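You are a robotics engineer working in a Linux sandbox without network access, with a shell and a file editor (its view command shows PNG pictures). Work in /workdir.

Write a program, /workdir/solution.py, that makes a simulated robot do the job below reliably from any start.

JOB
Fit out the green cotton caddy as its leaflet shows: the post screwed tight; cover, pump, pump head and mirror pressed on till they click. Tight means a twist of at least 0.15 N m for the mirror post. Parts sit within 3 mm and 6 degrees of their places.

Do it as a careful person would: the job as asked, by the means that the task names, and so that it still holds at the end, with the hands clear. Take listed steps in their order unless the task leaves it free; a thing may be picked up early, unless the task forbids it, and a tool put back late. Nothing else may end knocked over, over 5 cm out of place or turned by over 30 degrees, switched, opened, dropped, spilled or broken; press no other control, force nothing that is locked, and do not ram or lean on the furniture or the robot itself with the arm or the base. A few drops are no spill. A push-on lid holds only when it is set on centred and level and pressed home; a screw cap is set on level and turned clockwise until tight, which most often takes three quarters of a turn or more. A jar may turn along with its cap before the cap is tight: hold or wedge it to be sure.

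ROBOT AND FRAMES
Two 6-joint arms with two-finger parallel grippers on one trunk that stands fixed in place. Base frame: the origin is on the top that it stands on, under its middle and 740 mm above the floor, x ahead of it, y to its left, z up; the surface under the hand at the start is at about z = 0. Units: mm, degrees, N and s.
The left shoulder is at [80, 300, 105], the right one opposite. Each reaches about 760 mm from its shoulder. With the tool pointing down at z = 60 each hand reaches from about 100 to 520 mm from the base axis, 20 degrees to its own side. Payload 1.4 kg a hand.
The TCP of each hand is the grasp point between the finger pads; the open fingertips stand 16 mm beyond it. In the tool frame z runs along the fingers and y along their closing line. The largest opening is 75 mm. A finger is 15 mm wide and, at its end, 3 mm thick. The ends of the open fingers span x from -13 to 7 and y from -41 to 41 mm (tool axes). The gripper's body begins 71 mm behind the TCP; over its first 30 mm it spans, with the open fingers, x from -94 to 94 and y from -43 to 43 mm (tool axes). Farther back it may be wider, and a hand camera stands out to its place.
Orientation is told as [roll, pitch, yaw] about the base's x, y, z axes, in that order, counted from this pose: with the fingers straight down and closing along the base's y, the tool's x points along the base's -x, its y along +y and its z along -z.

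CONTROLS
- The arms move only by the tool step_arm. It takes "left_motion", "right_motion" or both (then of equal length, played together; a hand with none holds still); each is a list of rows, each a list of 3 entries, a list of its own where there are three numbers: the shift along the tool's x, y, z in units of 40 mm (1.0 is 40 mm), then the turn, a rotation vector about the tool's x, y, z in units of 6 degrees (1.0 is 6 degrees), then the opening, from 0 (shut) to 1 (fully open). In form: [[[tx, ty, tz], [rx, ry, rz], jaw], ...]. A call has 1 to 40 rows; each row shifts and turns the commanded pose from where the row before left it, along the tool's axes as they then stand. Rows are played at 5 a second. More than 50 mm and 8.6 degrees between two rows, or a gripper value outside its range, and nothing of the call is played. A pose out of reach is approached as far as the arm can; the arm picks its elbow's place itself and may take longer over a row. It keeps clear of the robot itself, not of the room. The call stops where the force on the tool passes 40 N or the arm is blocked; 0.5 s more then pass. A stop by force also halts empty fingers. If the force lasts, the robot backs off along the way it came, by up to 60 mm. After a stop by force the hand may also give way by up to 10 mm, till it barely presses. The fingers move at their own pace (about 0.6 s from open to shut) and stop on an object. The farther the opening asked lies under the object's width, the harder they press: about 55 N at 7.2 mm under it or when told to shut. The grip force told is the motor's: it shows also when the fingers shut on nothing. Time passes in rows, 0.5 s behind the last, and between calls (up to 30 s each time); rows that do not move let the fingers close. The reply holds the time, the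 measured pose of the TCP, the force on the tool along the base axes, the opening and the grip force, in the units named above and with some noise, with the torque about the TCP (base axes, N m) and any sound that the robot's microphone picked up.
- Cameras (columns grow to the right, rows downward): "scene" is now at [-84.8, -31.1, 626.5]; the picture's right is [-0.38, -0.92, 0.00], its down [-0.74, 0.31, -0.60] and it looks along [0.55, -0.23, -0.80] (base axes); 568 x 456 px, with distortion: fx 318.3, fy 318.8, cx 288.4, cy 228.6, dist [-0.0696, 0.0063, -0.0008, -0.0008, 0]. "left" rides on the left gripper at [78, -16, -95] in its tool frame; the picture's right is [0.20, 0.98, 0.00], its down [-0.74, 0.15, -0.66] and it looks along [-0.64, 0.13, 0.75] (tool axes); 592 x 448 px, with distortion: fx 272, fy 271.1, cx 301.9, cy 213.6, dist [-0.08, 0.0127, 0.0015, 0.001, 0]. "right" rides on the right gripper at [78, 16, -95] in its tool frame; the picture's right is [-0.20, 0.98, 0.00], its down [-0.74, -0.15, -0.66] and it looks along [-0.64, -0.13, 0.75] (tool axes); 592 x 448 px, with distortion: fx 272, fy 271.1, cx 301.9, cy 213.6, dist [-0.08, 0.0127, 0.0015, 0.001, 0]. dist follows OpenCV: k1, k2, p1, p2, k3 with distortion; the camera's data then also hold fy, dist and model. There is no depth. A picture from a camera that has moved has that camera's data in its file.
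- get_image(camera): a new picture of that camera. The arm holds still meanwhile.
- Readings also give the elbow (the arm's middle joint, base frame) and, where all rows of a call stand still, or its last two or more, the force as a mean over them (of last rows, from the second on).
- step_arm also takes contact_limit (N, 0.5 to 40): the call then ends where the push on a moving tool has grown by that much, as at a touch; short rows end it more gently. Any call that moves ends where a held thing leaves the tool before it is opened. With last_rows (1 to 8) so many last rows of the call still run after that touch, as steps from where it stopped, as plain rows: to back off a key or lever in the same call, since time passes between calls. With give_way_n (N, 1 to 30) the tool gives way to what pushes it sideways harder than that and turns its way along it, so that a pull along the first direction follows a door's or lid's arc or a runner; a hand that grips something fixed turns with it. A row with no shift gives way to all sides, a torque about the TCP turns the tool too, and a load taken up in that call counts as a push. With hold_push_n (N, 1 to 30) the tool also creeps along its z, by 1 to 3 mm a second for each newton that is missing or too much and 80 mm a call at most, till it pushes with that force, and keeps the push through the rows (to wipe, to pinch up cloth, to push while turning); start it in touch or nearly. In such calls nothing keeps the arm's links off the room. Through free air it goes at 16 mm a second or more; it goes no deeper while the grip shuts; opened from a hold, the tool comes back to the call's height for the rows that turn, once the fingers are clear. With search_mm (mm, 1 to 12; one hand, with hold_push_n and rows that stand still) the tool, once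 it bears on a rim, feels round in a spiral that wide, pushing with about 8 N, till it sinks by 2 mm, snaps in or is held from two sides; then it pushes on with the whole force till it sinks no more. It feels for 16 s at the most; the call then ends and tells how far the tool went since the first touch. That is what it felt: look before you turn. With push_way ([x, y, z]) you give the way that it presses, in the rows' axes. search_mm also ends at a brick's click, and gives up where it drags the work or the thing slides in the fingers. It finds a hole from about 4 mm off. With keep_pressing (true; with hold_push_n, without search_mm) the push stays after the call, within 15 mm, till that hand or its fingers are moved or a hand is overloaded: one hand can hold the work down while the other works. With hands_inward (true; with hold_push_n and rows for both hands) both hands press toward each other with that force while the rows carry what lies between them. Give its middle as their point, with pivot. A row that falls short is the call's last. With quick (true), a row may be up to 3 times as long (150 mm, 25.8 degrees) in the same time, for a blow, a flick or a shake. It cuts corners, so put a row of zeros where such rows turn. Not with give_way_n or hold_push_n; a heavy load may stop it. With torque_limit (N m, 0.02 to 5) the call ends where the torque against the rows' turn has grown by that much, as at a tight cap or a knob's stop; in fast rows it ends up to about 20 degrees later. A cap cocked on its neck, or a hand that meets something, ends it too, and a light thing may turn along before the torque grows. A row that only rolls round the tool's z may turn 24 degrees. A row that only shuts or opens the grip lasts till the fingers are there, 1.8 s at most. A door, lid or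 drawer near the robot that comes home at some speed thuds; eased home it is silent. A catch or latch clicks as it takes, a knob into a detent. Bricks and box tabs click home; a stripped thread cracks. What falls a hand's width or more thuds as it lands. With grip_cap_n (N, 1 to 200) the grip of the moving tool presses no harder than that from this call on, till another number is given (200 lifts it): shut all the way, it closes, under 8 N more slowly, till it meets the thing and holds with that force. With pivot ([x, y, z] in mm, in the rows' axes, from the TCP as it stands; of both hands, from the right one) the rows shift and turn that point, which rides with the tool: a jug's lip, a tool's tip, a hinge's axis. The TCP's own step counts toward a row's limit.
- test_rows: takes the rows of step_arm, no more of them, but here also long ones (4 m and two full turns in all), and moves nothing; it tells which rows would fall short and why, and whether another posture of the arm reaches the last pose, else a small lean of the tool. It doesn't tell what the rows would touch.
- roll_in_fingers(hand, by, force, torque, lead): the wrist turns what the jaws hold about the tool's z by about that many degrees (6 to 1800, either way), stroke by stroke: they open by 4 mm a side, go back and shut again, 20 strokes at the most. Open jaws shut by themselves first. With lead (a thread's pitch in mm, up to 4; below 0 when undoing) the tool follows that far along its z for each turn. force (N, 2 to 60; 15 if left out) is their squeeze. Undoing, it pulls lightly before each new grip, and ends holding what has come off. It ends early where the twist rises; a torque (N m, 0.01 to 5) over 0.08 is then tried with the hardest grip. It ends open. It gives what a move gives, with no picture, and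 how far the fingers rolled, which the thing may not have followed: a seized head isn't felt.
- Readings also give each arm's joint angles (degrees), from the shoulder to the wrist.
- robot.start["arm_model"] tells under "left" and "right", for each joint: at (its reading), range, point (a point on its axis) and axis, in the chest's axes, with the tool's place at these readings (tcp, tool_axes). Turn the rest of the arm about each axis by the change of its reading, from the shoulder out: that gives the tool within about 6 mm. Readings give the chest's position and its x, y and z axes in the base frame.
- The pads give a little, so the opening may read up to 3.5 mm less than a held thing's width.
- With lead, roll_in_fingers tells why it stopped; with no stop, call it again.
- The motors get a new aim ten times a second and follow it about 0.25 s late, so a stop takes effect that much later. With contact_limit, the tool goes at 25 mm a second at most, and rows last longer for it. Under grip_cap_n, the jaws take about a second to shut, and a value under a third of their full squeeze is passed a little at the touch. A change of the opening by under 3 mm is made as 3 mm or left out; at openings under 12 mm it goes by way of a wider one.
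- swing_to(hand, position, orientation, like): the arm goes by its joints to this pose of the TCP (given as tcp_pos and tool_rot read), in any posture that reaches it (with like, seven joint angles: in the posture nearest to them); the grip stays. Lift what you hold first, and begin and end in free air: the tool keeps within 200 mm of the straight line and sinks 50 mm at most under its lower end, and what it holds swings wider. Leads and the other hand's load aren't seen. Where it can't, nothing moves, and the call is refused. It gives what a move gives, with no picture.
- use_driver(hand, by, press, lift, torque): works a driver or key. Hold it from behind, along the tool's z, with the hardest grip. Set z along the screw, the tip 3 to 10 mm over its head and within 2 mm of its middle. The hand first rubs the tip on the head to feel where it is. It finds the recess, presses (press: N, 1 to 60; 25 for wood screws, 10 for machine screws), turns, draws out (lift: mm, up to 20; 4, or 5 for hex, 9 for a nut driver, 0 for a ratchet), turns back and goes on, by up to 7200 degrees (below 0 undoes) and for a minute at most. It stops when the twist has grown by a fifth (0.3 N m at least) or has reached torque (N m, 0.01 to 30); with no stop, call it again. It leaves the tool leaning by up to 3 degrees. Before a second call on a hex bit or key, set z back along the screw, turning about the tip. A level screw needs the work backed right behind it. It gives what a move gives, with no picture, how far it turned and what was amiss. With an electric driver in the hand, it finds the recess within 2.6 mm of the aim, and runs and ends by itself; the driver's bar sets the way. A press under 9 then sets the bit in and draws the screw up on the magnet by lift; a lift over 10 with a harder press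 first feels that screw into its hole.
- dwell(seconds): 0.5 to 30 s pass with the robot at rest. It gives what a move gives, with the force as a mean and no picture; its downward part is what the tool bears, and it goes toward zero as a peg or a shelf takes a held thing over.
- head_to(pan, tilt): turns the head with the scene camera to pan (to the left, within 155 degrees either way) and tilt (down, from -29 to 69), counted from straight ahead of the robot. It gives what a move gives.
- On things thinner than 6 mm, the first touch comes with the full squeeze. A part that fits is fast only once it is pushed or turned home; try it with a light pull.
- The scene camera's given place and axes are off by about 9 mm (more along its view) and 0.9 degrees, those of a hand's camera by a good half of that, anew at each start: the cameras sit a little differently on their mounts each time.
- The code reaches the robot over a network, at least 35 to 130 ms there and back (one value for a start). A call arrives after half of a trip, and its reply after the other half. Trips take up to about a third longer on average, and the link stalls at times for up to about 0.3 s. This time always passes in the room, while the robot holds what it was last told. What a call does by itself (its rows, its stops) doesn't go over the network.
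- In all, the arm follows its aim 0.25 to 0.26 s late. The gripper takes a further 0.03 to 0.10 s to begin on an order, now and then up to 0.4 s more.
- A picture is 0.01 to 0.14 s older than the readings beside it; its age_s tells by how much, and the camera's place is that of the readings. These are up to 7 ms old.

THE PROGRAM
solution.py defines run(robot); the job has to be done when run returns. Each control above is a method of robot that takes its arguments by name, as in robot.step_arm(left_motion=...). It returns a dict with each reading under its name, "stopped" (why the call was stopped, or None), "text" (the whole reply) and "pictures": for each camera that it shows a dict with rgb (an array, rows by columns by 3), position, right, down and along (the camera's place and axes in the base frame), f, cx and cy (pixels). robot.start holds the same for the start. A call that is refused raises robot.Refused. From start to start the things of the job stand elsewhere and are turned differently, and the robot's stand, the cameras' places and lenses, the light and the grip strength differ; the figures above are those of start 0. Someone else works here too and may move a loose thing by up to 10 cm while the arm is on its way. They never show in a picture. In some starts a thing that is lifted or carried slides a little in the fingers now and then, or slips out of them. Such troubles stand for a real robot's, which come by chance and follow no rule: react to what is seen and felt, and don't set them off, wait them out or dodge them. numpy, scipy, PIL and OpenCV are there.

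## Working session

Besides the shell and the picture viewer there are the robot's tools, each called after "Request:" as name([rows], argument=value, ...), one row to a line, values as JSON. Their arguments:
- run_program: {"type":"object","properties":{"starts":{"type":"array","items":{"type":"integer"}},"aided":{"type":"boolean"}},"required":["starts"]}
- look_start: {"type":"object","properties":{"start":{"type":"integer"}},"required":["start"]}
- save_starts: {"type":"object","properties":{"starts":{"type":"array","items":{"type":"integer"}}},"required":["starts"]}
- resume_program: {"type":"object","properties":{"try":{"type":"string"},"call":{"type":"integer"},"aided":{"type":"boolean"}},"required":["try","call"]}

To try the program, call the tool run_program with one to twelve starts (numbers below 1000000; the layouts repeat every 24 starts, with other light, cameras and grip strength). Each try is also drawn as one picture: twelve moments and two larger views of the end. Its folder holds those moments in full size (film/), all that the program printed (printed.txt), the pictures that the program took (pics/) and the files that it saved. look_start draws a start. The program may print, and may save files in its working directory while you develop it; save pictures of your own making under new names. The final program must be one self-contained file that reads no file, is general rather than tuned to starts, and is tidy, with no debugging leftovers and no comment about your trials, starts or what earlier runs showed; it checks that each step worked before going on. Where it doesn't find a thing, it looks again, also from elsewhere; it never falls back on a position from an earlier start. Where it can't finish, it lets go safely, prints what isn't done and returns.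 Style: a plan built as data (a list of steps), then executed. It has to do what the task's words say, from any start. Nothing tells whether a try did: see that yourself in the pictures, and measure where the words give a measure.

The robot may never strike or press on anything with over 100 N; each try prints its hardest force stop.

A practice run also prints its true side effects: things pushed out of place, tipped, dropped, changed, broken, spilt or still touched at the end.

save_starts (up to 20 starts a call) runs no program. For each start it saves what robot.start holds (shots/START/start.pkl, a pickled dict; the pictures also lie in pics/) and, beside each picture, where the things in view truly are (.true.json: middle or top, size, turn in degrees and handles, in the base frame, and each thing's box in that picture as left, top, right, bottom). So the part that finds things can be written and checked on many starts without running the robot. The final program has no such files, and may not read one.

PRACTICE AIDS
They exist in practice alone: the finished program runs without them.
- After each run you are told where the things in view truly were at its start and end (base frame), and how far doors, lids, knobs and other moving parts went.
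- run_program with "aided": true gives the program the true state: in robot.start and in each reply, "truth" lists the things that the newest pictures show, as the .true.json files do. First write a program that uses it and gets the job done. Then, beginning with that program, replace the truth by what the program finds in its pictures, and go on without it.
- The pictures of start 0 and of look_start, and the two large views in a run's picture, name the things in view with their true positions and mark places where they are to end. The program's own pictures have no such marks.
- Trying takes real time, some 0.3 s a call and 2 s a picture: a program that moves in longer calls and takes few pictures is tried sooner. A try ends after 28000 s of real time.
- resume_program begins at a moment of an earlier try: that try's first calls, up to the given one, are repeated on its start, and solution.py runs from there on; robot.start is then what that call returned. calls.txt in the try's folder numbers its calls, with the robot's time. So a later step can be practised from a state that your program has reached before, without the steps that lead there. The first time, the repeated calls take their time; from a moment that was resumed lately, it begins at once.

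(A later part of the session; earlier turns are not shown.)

Request:
run_program(starts=[110,111,112,113,114,115,120,121,122,123,124,125], aided=true)

```text
start 110: the program ran to its end; ended at 1102 s after 1284 calls; force stops 0; side effects: none; picture: runs/051_start110/film.png
truly, at the start (base frame, mm): caddy base middle [246.0, -49.0, 16.0], turned -88.0 degrees; ring dish middle [390.0, -130.0, 7.0], turned -84.0 degrees; pad tube middle [287.0, 137.0, 39.0], turned -94.0 degrees; bud pot middle [431.0, 14.0, 20.0], turned -91.0 degrees; toner bottle middle [478.0, 169.0, 35.0], turned -124.0 degrees; cotton pad stack middle [180.0, 242.0, 15.0], turned -61.0 degrees; cotton pad stack middle [279.0, 239.0, 15.0], turned -102.0 degrees; cotton bud bundle middle [483.0, 95.0, 36.0], turned -97.0 degrees; tube lid middle [382.0, 135.0, 14.0], turned -95.0 degrees; face brush middle [275.0, -333.0, 78.0], turned -75.0 degrees; cream spatula middle [323.0, -320.0, 68.0], turned 15.0 degrees; mirror post middle [322.0, -242.0, 49.0], turned -61.0 degrees; toner pump middle [227.0, -346.0, 39.0], turned -75.0 degrees; bud cover middle [475.0, -66.0, 27.0], turned -75.0 degrees; pump head middle [396.0, -209.0, 11.0], turned -57.0 degrees; swivel mirror middle [378.0, -305.0, 84.0], turned -75.0 degrees
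truly, at the end (base frame, mm): caddy base middle [246.0, -49.0, 16.0], turned -88.0 degrees; ring dish middle [263.0, -147.0, 26.0], turned -75.0 degrees; pad tube middle [242.0, 48.0, 44.0], turned -112.0 degrees; bud pot middle [245.0, -21.0, 25.0], turned -106.0 degrees; toner bottle middle [247.0, -84.0, 40.0], turned -178.0 degrees; cotton pad stack middle [241.0, 48.0, 24.0], turned -147.0 degrees; cotton pad stack middle [242.0, 48.0, 54.0], turned -110.0 degrees; cotton bud bundle middle [244.0, -22.0, 45.0], turned -130.0 degrees; tube lid middle [241.0, 48.0, 90.0], turned -121.0 degrees; face brush middle [221.0, -129.0, 57.0], turned -19.0 degrees; cream spatula middle [223.0, -165.0, 47.0], turned 92.0 degrees; mirror post middle [263.0, -147.0, 71.0], turned 29.0 degrees; toner pump middle [247.0, -84.0, 58.0], turned 95.0 degrees; bud cover middle [245.0, -21.0, 62.0], turned -32.0 degrees; pump head middle [247.0, -84.0, 94.0], turned -22.0 degrees; swivel mirror middle [263.0, -147.0, 151.0], turned -88.0 degrees
Trying again: the pot is not where it was.

start 111: the program ran to its end; ended at 1106 s after 1210 calls; force stops 0; side effects: none; picture: runs/051_start111/film.png
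truly, at the start (base frame, mm): caddy base middle [263.0, -158.0, 16.0], turned -76.0 degrees; ring dish middle [389.0, -177.0, 7.0], turned -70.0 degrees; pad tube middle [192.0, 52.0, 39.0], turned -121.0 degrees; bud pot middle [471.0, -113.0, 20.0], turned -99.0 degrees; toner bottle middle [437.0, 106.0, 35.0], turned -103.0 degrees; cotton pad stack middle [188.0, 143.0, 15.0], turned -65.0 degrees; cotton pad stack middle [293.0, 132.0, 15.0], turned -85.0 degrees; cotton bud bundle middle [473.0, 32.0, 36.0], turned -86.0 degrees; tube lid middle [335.0, 37.0, 14.0], turned -99.0 degrees; cream spatula middle [313.0, -395.0, 68.0], turned 10.0 degrees; mirror post middle [300.0, -327.0, 49.0], turned -90.0 degrees; bud cover middle [459.0, -253.0, 27.0], turned -90.0 degrees; pump head middle [455.0, -332.0, 11.0], turned -112.0 degrees; swivel mirror middle [369.0, -385.0, 84.0], turned -80.0 degrees; drawer divider middle [411.0, 276.0, 17.0], turned -90.0 degrees; drawer divider middle [455.0, 276.0, 17.0], turned -90.0 degrees
truly, at the end (base frame, mm): caddy base middle [263.0, -158.0, 16.0], turned -76.0 degrees; ring dish middle [299.0, -251.0, 26.0], turned -78.0 degrees; pad tube middle [240.0, -63.0, 44.0], turned -137.0 degrees; bud pot middle [256.0, -130.0, 25.0], turned -83.0 degrees; toner bottle middle [272.0, -190.0, 40.0], turned -166.0 degrees; cotton pad stack middle [240.0, -64.0, 54.0], turned -80.0 degrees; cotton pad stack middle [240.0, -64.0, 24.0], turned -114.0 degrees; cotton bud bundle middle [256.0, -129.0, 45.0], turned -119.0 degrees; tube lid middle [240.0, -63.0, 90.0], turned -120.0 degrees; face brush middle [255.0, -241.0, 57.0], turned 7.0 degrees; cream spatula middle [264.0, -274.0, 47.0], turned -76.0 degrees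; mirror post middle [300.0, -251.0, 71.0], turned -28.0 degrees; toner pump middle [272.0, -190.0, 58.0], turned -65.0 degrees; bud cover middle [256.0, -130.0, 62.0], turned -28.0 degrees; pump head middle [272.0, -190.0, 94.0], turned -66.0 degrees; swivel mirror middle [300.0, -251.0, 151.0], turned -76.0 degrees

start 112: the program ran to its end; ended at 1105 s after 925 calls; force stops 0; side effects: none; picture: runs/051_start112/film.png
truly, at the start (base frame, mm): caddy base middle [229.0, -49.0, 16.0], turned -111.0 degrees; ring dish middle [385.0, -65.0, 7.0], turned -88.0 degrees; pad tube middle [290.0, 140.0, 39.0], turned -90.0 degrees; bud pot middle [474.0, 0.0, 20.0], turned -101.0 degrees; toner bottle middle [460.0, 173.0, 35.0], turned -124.0 degrees; cotton pad stack middle [207.0, 172.0, 15.0], turned -68.0 degrees; cotton pad stack middle [374.0, 223.0, 15.0], turned -86.0 degrees; cotton bud bundle middle [486.0, 107.0, 36.0], turned -98.0 degrees; tube lid middle [378.0, 107.0, 14.0], turned -85.0 degrees; face brush middle [308.0, -335.0, 78.0], turned -83.0 degrees; cream spatula middle [358.0, -329.0, 68.0], turned 7.0 degrees; mirror post middle [394.0, -240.0, 49.0], turned -117.0 degrees; toner pump middle [258.0, -341.0, 39.0], turned -83.0 degrees; bud cover middle [415.0, -148.0, 27.0], turned -112.0 degrees; pump head middle [460.0, -233.0, 11.0], turned -121.0 degrees; swivel mirror middle [414.0, -322.0, 84.0], turned -83.0 degrees
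truly, at the end (base frame, mm): caddy base middle [229.0, -49.0, 16.0], turned -111.0 degrees; ring dish middle [206.0, -147.0, 26.0], turned -93.0 degrees; pad tube middle [263.0, 41.0, 44.0], turned -107.0 degrees; bud pot middle [238.0, -23.0, 25.0], turned -127.0 degrees; toner bottle middle [216.0, -81.0, 40.0], turned 159.0 degrees; cotton pad stack middle [263.0, 41.0, 24.0], turned -63.0 degrees; cotton pad stack middle [261.0, 42.0, 54.0], turned -126.0 degrees; cotton bud bundle middle [237.0, -22.0, 45.0], turned -135.0 degrees; tube lid middle [262.0, 42.0, 90.0], turned -106.0 degrees; face brush middle [174.0, -113.0, 57.0], turned -33.0 degrees; cream spatula middle [162.0, -146.0, 47.0], turned 69.0 degrees; mirror post middle [205.0, -146.0, 71.0], turned -22.0 degrees; toner pump middle [216.0, -81.0, 58.0], turned -33.0 degrees; bud cover middle [238.0, -23.0, 62.0], turned -78.0 degrees; pump head middle [216.0, -81.0, 94.0], turned -77.0 degrees; swivel mirror middle [205.0, -146.0, 151.0], turned -111.0 degrees
Trying again: the bottle has been moved.

start 113: the program ran to its end; ended at 1105 s after 706 calls; force stops 0; side effects: none; picture: runs/051_start113/film.png
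truly, at the start (base frame, mm): caddy base middle [292.0, -55.0, 16.0], turned -91.0 degrees; ring dish middle [381.0, -76.0, 7.0], turned -83.0 degrees; pad tube middle [189.0, 78.0, 39.0], turned -85.0 degrees; bud pot middle [465.0, -6.0, 20.0], turned -61.0 degrees; toner bottle middle [538.0, 151.0, 35.0], turned -87.0 degrees; cotton pad stack middle [211.0, 262.0, 15.0], turned -58.0 degrees; cotton pad stack middle [456.0, 221.0, 15.0], turned -122.0 degrees; cotton bud bundle middle [475.0, 112.0, 36.0], turned -106.0 degrees; tube lid middle [386.0, 113.0, 14.0], turned -88.0 degrees; face brush middle [365.0, -324.0, 78.0], turned -70.0 degrees; cream spatula middle [412.0, -306.0, 68.0], turned 20.0 degrees; mirror post middle [236.0, -239.0, 49.0], turned -118.0 degrees; toner pump middle [318.0, -341.0, 39.0], turned -70.0 degrees; bud cover middle [479.0, -140.0, 27.0], turned -110.0 degrees; pump head middle [388.0, -181.0, 11.0], turned -108.0 degrees; swivel mirror middle [466.0, -286.0, 84.0], turned -70.0 degrees
truly, at the end (base frame, mm): caddy base middle [291.0, -56.0, 16.0], turned -91.0 degrees; ring dish middle [302.0, -156.0, 26.0], turned -87.0 degrees; pad tube middle [293.0, 42.0, 44.0], turned -72.0 degrees; bud pot middle [292.0, -28.0, 25.0], turned -79.0 degrees; toner bottle middle [290.0, -90.0, 40.0], turned 179.0 degrees; cotton pad stack middle [292.0, 42.0, 24.0], turned -141.0 degrees; cotton pad stack middle [294.0, 41.0, 54.0], turned -163.0 degrees; cotton bud bundle middle [291.0, -28.0, 45.0], turned -135.0 degrees; tube lid middle [293.0, 42.0, 90.0], turned -108.0 degrees; face brush middle [261.0, -134.0, 57.0], turned -25.0 degrees; cream spatula middle [261.0, -169.0, 47.0], turned 89.0 degrees; mirror post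 middle [302.0, -155.0, 71.0], turned -42.0 degrees; toner pump middle [290.0, -90.0, 58.0], turned -48.0 degrees; bud cover middle [292.0, -28.0, 62.0], turned -66.0 degrees; pump head middle [290.0, -90.0, 94.0], turned -101.0 degrees; swivel mirror middle [302.0, -155.0, 151.0], turned -91.0 degrees

start 114: the program ran to its end; ended at 1125 s after 811 calls; force stops 0; side effects: none; picture: runs/051_start114/film.png
truly, at the start (base frame, mm): caddy base middle [260.0, -42.0, 16.0], turned -92.0 degrees; ring dish middle [360.0, -75.0, 7.0], turned -76.0 degrees; pad tube middle [284.0, 148.0, 39.0], turned -92.0 degrees; bud pot middle [424.0, 7.0, 20.0], turned -92.0 degrees; toner bottle middle [454.0, 141.0, 35.0], turned -82.0 degrees; cotton pad stack middle [192.0, 171.0, 15.0], turned -103.0 degrees; cotton pad stack middle [362.0, 194.0, 15.0], turned -72.0 degrees; cotton bud bundle middle [453.0, 72.0, 36.0], turned -92.0 degrees; tube lid middle [371.0, 102.0, 14.0], turned -90.0 degrees; face brush middle [334.0, -305.0, 78.0], turned -79.0 degrees; cream spatula middle [383.0, -297.0, 68.0], turned 10.0 degrees; mirror post middle [221.0, -230.0, 49.0], turned -96.0 degrees; toner pump middle [284.0, -315.0, 39.0], turned -79.0 degrees; bud cover middle [452.0, -89.0, 27.0], turned -79.0 degrees; pump head middle [462.0, -206.0, 11.0], turned -69.0 degrees; swivel mirror middle [439.0, -285.0, 84.0], turned -79.0 degrees
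truly, at the end (base frame, mm): caddy base middle [261.0, -43.0, 16.0], turned -92.0 degrees; ring dish middle [269.0, -142.0, 26.0], turned -76.0 degrees; pad tube middle [264.0, 54.0, 44.0], turned -109.0 degrees; bud pot middle [262.0, -15.0, 25.0], turned -93.0 degrees; toner bottle middle [259.0, -77.0, 40.0], turned 178.0 degrees; cotton pad stack middle [263.0, 54.0, 24.0], turned -109.0 degrees; cotton pad stack middle [263.0, 55.0, 54.0], turned -105.0 degrees; cotton bud bundle middle [262.0, -15.0, 45.0], turned -120.0 degrees; tube lid middle [263.0, 54.0, 90.0], turned -108.0 degrees; face brush middle [229.0, -121.0, 57.0], turned -32.0 degrees; cream spatula middle [228.0, -156.0, 47.0], turned 88.0 degrees; mirror post middle [269.0, -142.0, 71.0], turned -15.0 degrees; toner pump middle [259.0, -77.0, 58.0], turned -40.0 degrees; bud cover middle [262.0, -15.0, 62.0], turned -51.0 degrees; pump head middle [259.0, -77.0, 94.0], turned -34.0 degrees; swivel mirror middle [269.0, -142.0, 151.0], turned -92.0 degrees
Trying again: the cover has been moved.

start 115: the simulator could not run this start; take another

start 120: the program ran to its end; ended at 1058 s after 799 calls; force stops 0; side effects: none; picture: runs/051_start120/film.png
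truly, at the start (base frame, mm): caddy base middle [257.0, -157.0, 16.0], turned -101.0 degrees; ring dish middle [370.0, -285.0, 7.0], turned -92.0 degrees; pad tube middle [263.0, 45.0, 39.0], turned -94.0 degrees; bud pot middle [414.0, -132.0, 20.0], turned -55.0 degrees; toner bottle middle [484.0, 115.0, 35.0], turned -83.0 degrees; cotton pad stack middle [222.0, 144.0, 15.0], turned -63.0 degrees; cotton pad stack middle [377.0, 137.0, 15.0], turned -98.0 degrees; cotton bud bundle middle [477.0, -35.0, 36.0], turned -128.0 degrees; tube lid middle [388.0, 21.0, 14.0], turned -83.0 degrees; face brush middle [313.0, -406.0, 78.0], turned -105.0 degrees; cream spatula middle [361.0, -419.0, 68.0], turned -15.0 degrees; mirror post middle [373.0, -213.0, 49.0], turned -81.0 degrees; toner pump middle [264.0, -392.0, 39.0], turned -105.0 degrees; bud cover middle [465.0, -240.0, 27.0], turned -98.0 degrees; pump head middle [479.0, -308.0, 11.0], turned -89.0 degrees; swivel mirror middle [416.0, -434.0, 84.0], turned -105.0 degrees
truly, at the end (base frame, mm): caddy base middle [257.0, -158.0, 16.0], turned -101.0 degrees; ring dish middle [250.0, -257.0, 25.0], turned -53.0 degrees; pad tube middle [276.0, -63.0, 44.0], turned -107.0 degrees; bud pot middle [262.0, -130.0, 25.0], turned -41.0 degrees; toner bottle middle [250.0, -191.0, 40.0], turned 169.0 degrees; cotton pad stack middle [276.0, -62.0, 54.0], turned -80.0 degrees; cotton pad stack middle [276.0, -62.0, 24.0], turned -130.0 degrees; cotton bud bundle middle [261.0, -130.0, 45.0], turned -123.0 degrees; tube lid middle [276.0, -63.0, 90.0], turned -103.0 degrees; face brush middle [214.0, -229.0, 57.0], turned -45.0 degrees; cream spatula middle [207.0, -263.0, 47.0], turned 79.0 degrees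; mirror post middle [250.0, -257.0, 71.0], turned -28.0 degrees; toner pump middle [250.0, -191.0, 58.0], turned -69.0 degrees; bud cover middle [262.0, -130.0, 62.0], turned -54.0 degrees; pump head middle [250.0, -191.0, 94.0], turned -60.0 degrees; swivel mirror middle [250.0, -257.0, 151.0], turned -101.0 degrees

start 121: the program ran to its end; ended at 1119 s after 782 calls; force stops 0; side effects: none; picture: runs/051_start121/film.png
truly, at the start (base frame, mm): caddy base middle [268.0, -146.0, 16.0], turned -95.0 degrees; ring dish middle [368.0, -337.0, 7.0], turned -83.0 degrees; pad tube middle [293.0, 38.0, 39.0], turned -87.0 degrees; bud pot middle [387.0, -163.0, 20.0], turned -79.0 degrees; toner bottle middle [443.0, 108.0, 35.0], turned -112.0 degrees; cotton pad stack middle [206.0, 106.0, 15.0], turned -102.0 degrees; cotton pad stack middle [362.0, 133.0, 15.0], turned -96.0 degrees; cotton bud bundle middle [467.0, -122.0, 36.0], turned -94.0 degrees; tube lid middle [370.0, 48.0, 14.0], turned -88.0 degrees; cream spatula middle [293.0, -422.0, 68.0], turned -6.0 degrees; mirror post middle [275.0, -341.0, 49.0], turned -83.0 degrees; bud cover middle [398.0, -249.0, 27.0], turned -63.0 degrees; pump head middle [474.0, -347.0, 11.0], turned -97.0 degrees; swivel mirror middle [350.0, -429.0, 84.0], turned -96.0 degrees; drawer divider middle [411.0, 276.0, 17.0], turned -90.0 degrees; drawer divider middle [455.0, 276.0, 17.0], turned -90.0 degrees
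truly, at the end (base frame, mm): caddy base middle [268.0, -146.0, 16.0], turned -95.0 degrees; ring dish middle [272.0, -246.0, 26.0], turned -109.0 degrees; pad tube middle [275.0, -49.0, 44.0], turned -92.0 degrees; bud pot middle [270.0, -119.0, 25.0], turned -62.0 degrees; toner bottle middle [264.0, -180.0, 40.0], turned 175.0 degrees; cotton pad stack middle [276.0, -50.0, 24.0], turned -123.0 degrees; cotton pad stack middle [274.0, -50.0, 54.0], turned -124.0 degrees; cotton bud bundle middle [269.0, -120.0, 45.0], turned -63.0 degrees; tube lid middle [274.0, -50.0, 90.0], turned -107.0 degrees; face brush middle [233.0, -222.0, 57.0], turned -28.0 degrees; cream spatula middle [230.0, -257.0, 47.0], turned 85.0 degrees; mirror post middle [273.0, -246.0, 71.0], turned -8.0 degrees; toner pump middle [264.0, -180.0, 58.0], turned 75.0 degrees; bud cover middle [270.0, -119.0, 62.0], turned -48.0 degrees; pump head middle [264.0, -180.0, 94.0], turned -62.0 degrees; swivel mirror middle [273.0, -246.0, 151.0], turned -95.0 degrees
Trying again: a pose is out of the left hand's reach.

start 122: the program ran to its end; ended at 1152 s after 798 calls; force stops 0; side effects: none; picture: runs/051_start122/film.png
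truly, at the start (base frame, mm): caddy base middle [281.0, -55.0, 16.0], turned -87.0 degrees; ring dish middle [383.0, -45.0, 7.0], turned -94.0 degrees; pad tube middle [156.0, 36.0, 39.0], turned -68.0 degrees; bud pot middle [296.0, 129.0, 20.0], turned -93.0 degrees; toner bottle middle [532.0, 135.0, 35.0], turned -88.0 degrees; cotton pad stack middle [191.0, 202.0, 15.0], turned -88.0 degrees; cotton pad stack middle [455.0, 211.0, 15.0], turned -106.0 degrees; cotton bud bundle middle [454.0, 141.0, 36.0], turned -96.0 degrees; tube lid middle [392.0, 62.0, 14.0], turned -100.0 degrees; face brush middle [284.0, -344.0, 78.0], turned -99.0 degrees; cream spatula middle [334.0, -352.0, 68.0], turned -9.0 degrees; mirror post middle [182.0, -185.0, 49.0], turned -111.0 degrees; toner pump middle [235.0, -336.0, 39.0], turned -99.0 degrees; bud cover middle [457.0, -151.0, 27.0], turned -102.0 degrees; pump head middle [376.0, -148.0, 11.0], turned -72.0 degrees; swivel mirror middle [390.0, -361.0, 84.0], turned -99.0 degrees
truly, at the end (base frame, mm): caddy base middle [281.0, -56.0, 16.0], turned -87.0 degrees; ring dish middle [298.0, -154.0, 26.0], turned -101.0 degrees; pad tube middle [275.0, 41.0, 44.0], turned -49.0 degrees; bud pot middle [279.0, -28.0, 25.0], turned -113.0 degrees; toner bottle middle [282.0, -90.0, 40.0], turned -177.0 degrees; cotton pad stack middle [274.0, 41.0, 54.0], turned -138.0 degrees; cotton pad stack middle [276.0, 42.0, 24.0], turned 170.0 degrees; cotton bud bundle middle [278.0, -28.0, 45.0], turned -132.0 degrees; tube lid middle [275.0, 42.0, 90.0], turned -116.0 degrees; face brush middle [256.0, -136.0, 57.0], turned -29.0 degrees; cream spatula middle [256.0, -171.0, 47.0], turned 93.0 degrees; mirror post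 middle [298.0, -154.0, 71.0], turned -65.0 degrees; toner pump middle [282.0, -90.0, 58.0], turned -40.0 degrees; bud cover middle [279.0, -28.0, 62.0], turned -56.0 degrees; pump head middle [282.0, -90.0, 94.0], turned -83.0 degrees; swivel mirror middle [298.0, -154.0, 151.0], turned -87.0 degrees

start 123: the program ran to its end; ended at 1088 s after 1196 calls; force stops 0; side effects: none; picture: runs/051_start123/film.png
truly, at the start (base frame, mm): caddy base middle [237.0, -49.0, 16.0], turned -83.0 degrees; ring dish middle [376.0, -159.0, 7.0], turned -88.0 degrees; pad tube middle [300.0, 147.0, 39.0], turned -96.0 degrees; bud pot middle [461.0, 9.0, 20.0], turned -109.0 degrees; toner bottle middle [514.0, 163.0, 35.0], turned -128.0 degrees; cotton pad stack middle [188.0, 221.0, 15.0], turned -119.0 degrees; cotton pad stack middle [358.0, 230.0, 15.0], turned -95.0 degrees; cotton bud bundle middle [470.0, 92.0, 36.0], turned -90.0 degrees; tube lid middle [391.0, 96.0, 14.0], turned -79.0 degrees; face brush middle [291.0, -337.0, 78.0], turned -83.0 degrees; cream spatula middle [341.0, -331.0, 68.0], turned 7.0 degrees; mirror post middle [317.0, -247.0, 49.0], turned -70.0 degrees; toner pump middle [241.0, -343.0, 39.0], turned -83.0 degrees; bud cover middle [469.0, -152.0, 27.0], turned -94.0 degrees; pump head middle [458.0, -268.0, 11.0], turned -93.0 degrees; swivel mirror middle [397.0, -324.0, 84.0], turned -83.0 degrees
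truly, at the end (base frame, mm): caddy base middle [237.0, -50.0, 16.0], turned -83.0 degrees; ring dish middle [262.0, -146.0, 26.0], turned -74.0 degrees; pad tube middle [224.0, 47.0, 44.0], turned -121.0 degrees; bud pot middle [233.0, -21.0, 25.0], turned -118.0 degrees; toner bottle middle [241.0, -83.0, 40.0], turned -173.0 degrees; cotton pad stack middle [224.0, 48.0, 24.0], turned 172.0 degrees; cotton pad stack middle [224.0, 47.0, 54.0], turned -138.0 degrees; cotton bud bundle middle [232.0, -21.0, 45.0], turned -124.0 degrees; tube lid middle [224.0, 46.0, 90.0], turned -105.0 degrees; face brush middle [219.0, -132.0, 57.0], turned -12.0 degrees; cream spatula middle [223.0, -166.0, 47.0], turned 97.0 degrees; mirror post middle [262.0, -146.0, 71.0], turned 19.0 degrees; toner pump middle [241.0, -83.0, 58.0], turned -50.0 degrees; bud cover middle [233.0, -21.0, 62.0], turned -41.0 degrees; pump head middle [241.0, -83.0, 94.0], turned -16.0 degrees; swivel mirror middle [262.0, -146.0, 151.0], turned -82.0 degrees

start 124: the program ran to its end; ended at 1120 s after 709 calls; force stops 0; side effects: none; picture: runs/051_start124/film.png
truly, at the start (base frame, mm): caddy base middle [250.0, -53.0, 16.0], turned -96.0 degrees; ring dish middle [356.0, -188.0, 7.0], turned -74.0 degrees; pad tube middle [287.0, 139.0, 39.0], turned -96.0 degrees; bud pot middle [435.0, 3.0, 20.0], turned -111.0 degrees; toner bottle middle [454.0, 149.0, 35.0], turned -111.0 degrees; cotton pad stack middle [253.0, 223.0, 15.0], turned -86.0 degrees; cotton pad stack middle [373.0, 214.0, 15.0], turned -79.0 degrees; cotton bud bundle middle [474.0, 82.0, 36.0], turned -96.0 degrees; tube lid middle [370.0, 123.0, 14.0], turned -97.0 degrees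; face brush middle [327.0, -323.0, 78.0], turned -108.0 degrees; cream spatula middle [375.0, -338.0, 68.0], turned -18.0 degrees; mirror post middle [285.0, -223.0, 49.0], turned -77.0 degrees; toner pump middle [279.0, -308.0, 39.0], turned -108.0 degrees; bud cover middle [440.0, -148.0, 27.0], turned -73.0 degrees; pump head middle [473.0, -238.0, 11.0], turned -86.0 degrees; swivel mirror middle [429.0, -355.0, 84.0], turned -108.0 degrees
truly, at the end (base frame, mm): caddy base middle [250.0, -53.0, 16.0], turned -96.0 degrees; ring dish middle [251.0, -153.0, 26.0], turned -29.0 degrees; pad tube middle [260.0, 45.0, 44.0], turned -112.0 degrees; bud pot middle [252.0, -25.0, 25.0], turned -131.0 degrees; toner bottle middle [245.0, -87.0, 40.0], turned 174.0 degrees; cotton pad stack middle [260.0, 45.0, 24.0], turned -116.0 degrees; cotton pad stack middle [260.0, 45.0, 54.0], turned -112.0 degrees; cotton bud bundle middle [251.0, -25.0, 45.0], turned -127.0 degrees; tube lid middle [260.0, 45.0, 90.0], turned -105.0 degrees; face brush middle [213.0, -128.0, 57.0], turned -56.0 degrees; cream spatula middle [209.0, -163.0, 47.0], turned 83.0 degrees; mirror post middle [252.0, -152.0, 71.0], turned -1.0 degrees; toner pump middle [245.0, -87.0, 58.0], turned -43.0 degrees; bud cover middle [252.0, -25.0, 62.0], turned -41.0 degrees; pump head middle [245.0, -87.0, 94.0], turned -33.0 degrees; swivel mirror middle [252.0, -152.0, 151.0], turned -97.0 degrees
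Trying again: the lid has been moved.

start 125: the program ran to its end; ended at 1096 s after 802 calls; force stops 0; side effects: none; picture: runs/051_start125/film.png
truly, at the start (base frame, mm): caddy base middle [264.0, -140.0, 16.0], turned -91.0 degrees; ring dish middle [361.0, -227.0, 7.0], turned -92.0 degrees; pad tube middle [299.0, 47.0, 39.0], turned -95.0 degrees; bud pot middle [439.0, -174.0, 20.0], turned -86.0 degrees; toner bottle middle [438.0, 103.0, 35.0], turned -96.0 degrees; cotton pad stack middle [260.0, 128.0, 15.0], turned -116.0 degrees; cotton pad stack middle [469.0, -14.0, 15.0], turned -88.0 degrees; cotton bud bundle middle [465.0, -91.0, 36.0], turned -93.0 degrees; tube lid middle [389.0, 1.0, 14.0], turned -78.0 degrees; face brush middle [313.0, -447.0, 78.0], turned -87.0 degrees; cream spatula middle [363.0, -445.0, 68.0], turned 3.0 degrees; mirror post middle [296.0, -355.0, 49.0], turned -122.0 degrees; bud cover middle [374.0, -301.0, 27.0], turned -96.0 degrees; pump head middle [452.0, -359.0, 11.0], turned -88.0 degrees; swivel mirror middle [420.0, -442.0, 84.0], turned -87.0 degrees; drawer divider middle [411.0, 276.0, 17.0], turned -90.0 degrees
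truly, at the end (base frame, mm): caddy base middle [264.0, -140.0, 16.0], turned -91.0 degrees; ring dish middle [274.0, -240.0, 26.0], turned -120.0 degrees; pad tube middle [265.0, -43.0, 44.0], turned -118.0 degrees; bud pot middle [264.0, -112.0, 25.0], turned -46.0 degrees; toner bottle middle [263.0, -174.0, 40.0], turned 179.0 degrees; cotton pad stack middle [264.0, -43.0, 24.0], turned -135.0 degrees; cotton pad stack middle [264.0, -44.0, 54.0], turned -87.0 degrees; cotton bud bundle middle [263.0, -113.0, 45.0], turned -62.0 degrees; tube lid middle [264.0, -42.0, 90.0], turned -95.0 degrees; face brush middle [234.0, -219.0, 57.0], turned -14.0 degrees; cream spatula middle [234.0, -253.0, 47.0], turned 89.0 degrees; mirror post middle [275.0, -239.0, 71.0], turned -30.0 degrees; toner pump middle [263.0, -174.0, 58.0], turned -61.0 degrees; bud cover middle [264.0, -112.0, 62.0], turned -52.0 degrees; pump head middle [263.0, -174.0, 94.0], turned -61.0 degrees; swivel mirror middle [275.0, -239.0, 151.0], turned -91.0 degrees
Trying again: the tube has been moved.
```

```bash
cd /workdir; grep -B8 -A4 TROUBLE runs/051_start121/out.txt | cut -c1-220 | head -60; ls; cat dev/final.py
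```

```text
[265 538]   part pads 2 [0. 0. 0. 0. 0. 0.] [0.0, 0.0, 0.0, 0.0, 0.0]
[265 538]   part lid [-2.7 -0.4  0.2  0.   0.   0. ] [0.75, 0.92, 0.99, 45.0, 0.24]
[265 538]   part bottle [-0.2 -1.7 -1.1  0.   0.   1.5] [0.52, 0.91, 0.02, 208.0, 0.91]
[267 542]   part bottle [-0.2 -0.  -1.   0.   0.  -0.9] [0.51, 0.89, 0.03, 218.0, 0.9]
[269 544]   part bottle [ 0.3 -0.9  0.2  0.   0.   2.2] [0.5, 0.79, 0.02, 287.0, 1.0]
[269 544]   grasp off [ 2.4 -0.5 -0.3  1.1 -0.1  1.9]
[272 549]   width 39.6 29.2
[274 550]   held [ 0.5  0.   0.8 -0.8  4.1  0.2] [0.44, 0.77] wide [ 0.1  0.1  2.7 -0.5  0.4 -0.1] 0.53 39.6
[274 550] TROUBLE a pose is out of the left hand's reach
[276 552]   held [ 0.4 -0.1  0.7 -0.7  4.1  0.3] [0.43, 0.78] wide [-0.3  0.1  2.4 -0.6  0.1  0.1] 0.52 39.6
[278 556]   down [-0.8  1.9 -0.5  0.4  0.  -0.1]
[285 567] SURVEY missing [] cadd 0 leaf -1 rack -1 pump 1 brus 2 spat 2 mirr 3 dish 0 post 1 pot 1 bott 6 tube 5 pads 1 pads 1 bund 1 cove 2 head 4 lid 1 cup -1
[285 567] STEP bottle left tilt 30 cost 5.0 goal [ 277.4 -183.7    5. ] 0
dev
pics
runs
shots
solution.py
src
src_024
src_025
src_033
src_050
src_rack
start0
v
# builds the final solution.py: the sources without their log lines
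import glob,re,ast
parts=[]
for f in sorted(glob.glob('/workdir/src/*.py')):
    parts.append(''.join(l for l in open(f) if not l.lstrip().startswith('log(')).strip('\n'))
text='\n\n\n'.join(parts)+'\n';ast.parse(text);open('/workdir/solution.py','w').write(text)
L=text.split('\n');print(len(L),'lines');[print('long',i+1,len(l),l[:70]) for i,l in enumerate(L) if len(l)>120]
import builtins,collections
tree=ast.parse(text);names=collections.Counter(re.findall(r'[A-Za-z_]\w*',text))
defs=[n.name for n in ast.walk(tree) if isinstance(n,(ast.FunctionDef,ast.ClassDef))]+[n.id for n in ast.walk(tree) if isinstance(n,ast.Name) and isinstance(n.ctx,ast.Store)]+[n.attr for n in ast.walk(tree) if isinstance(n,ast.Attribute) and isinstance(n.ctx,ast.Store)]
defs+=[(a.asname or a.name) for n in ast.walk(tree) if isinstance(n,(ast.Import,ast.ImportFrom)) for a in n.names]
print('used once',sorted({d for d in defs if names[d]==1}))
known=set(defs)|set(dir(builtins))|{a.arg for n in ast.walk(tree) if isinstance(n,ast.arguments) for a in n.args+n.kwonlyargs+[x for x in (n.vararg,n.kwarg) if x]}|{n.name for n in ast.walk(tree) if isinstance(n,ast.ExceptHandler)}
print('unknown',{n.id for n in ast.walk(tree) if isinstance(n,ast.Name)}-known)
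for fn in ast.walk(tree):
    if isinstance(fn,ast.FunctionDef):
        st={n.id for n in ast.walk(fn) if isinstance(n,ast.Name) and isinstance(n.ctx,ast.Store)}|{a.arg for a in fn.args.args}
        ld={n.id for n in ast.walk(fn) if isinstance(n,ast.Name) and isinstance(n.ctx,ast.Load)}
        if st-ld-{'_','self'}:print('unused in',fn.name,st-ld-{'_','self'})
```

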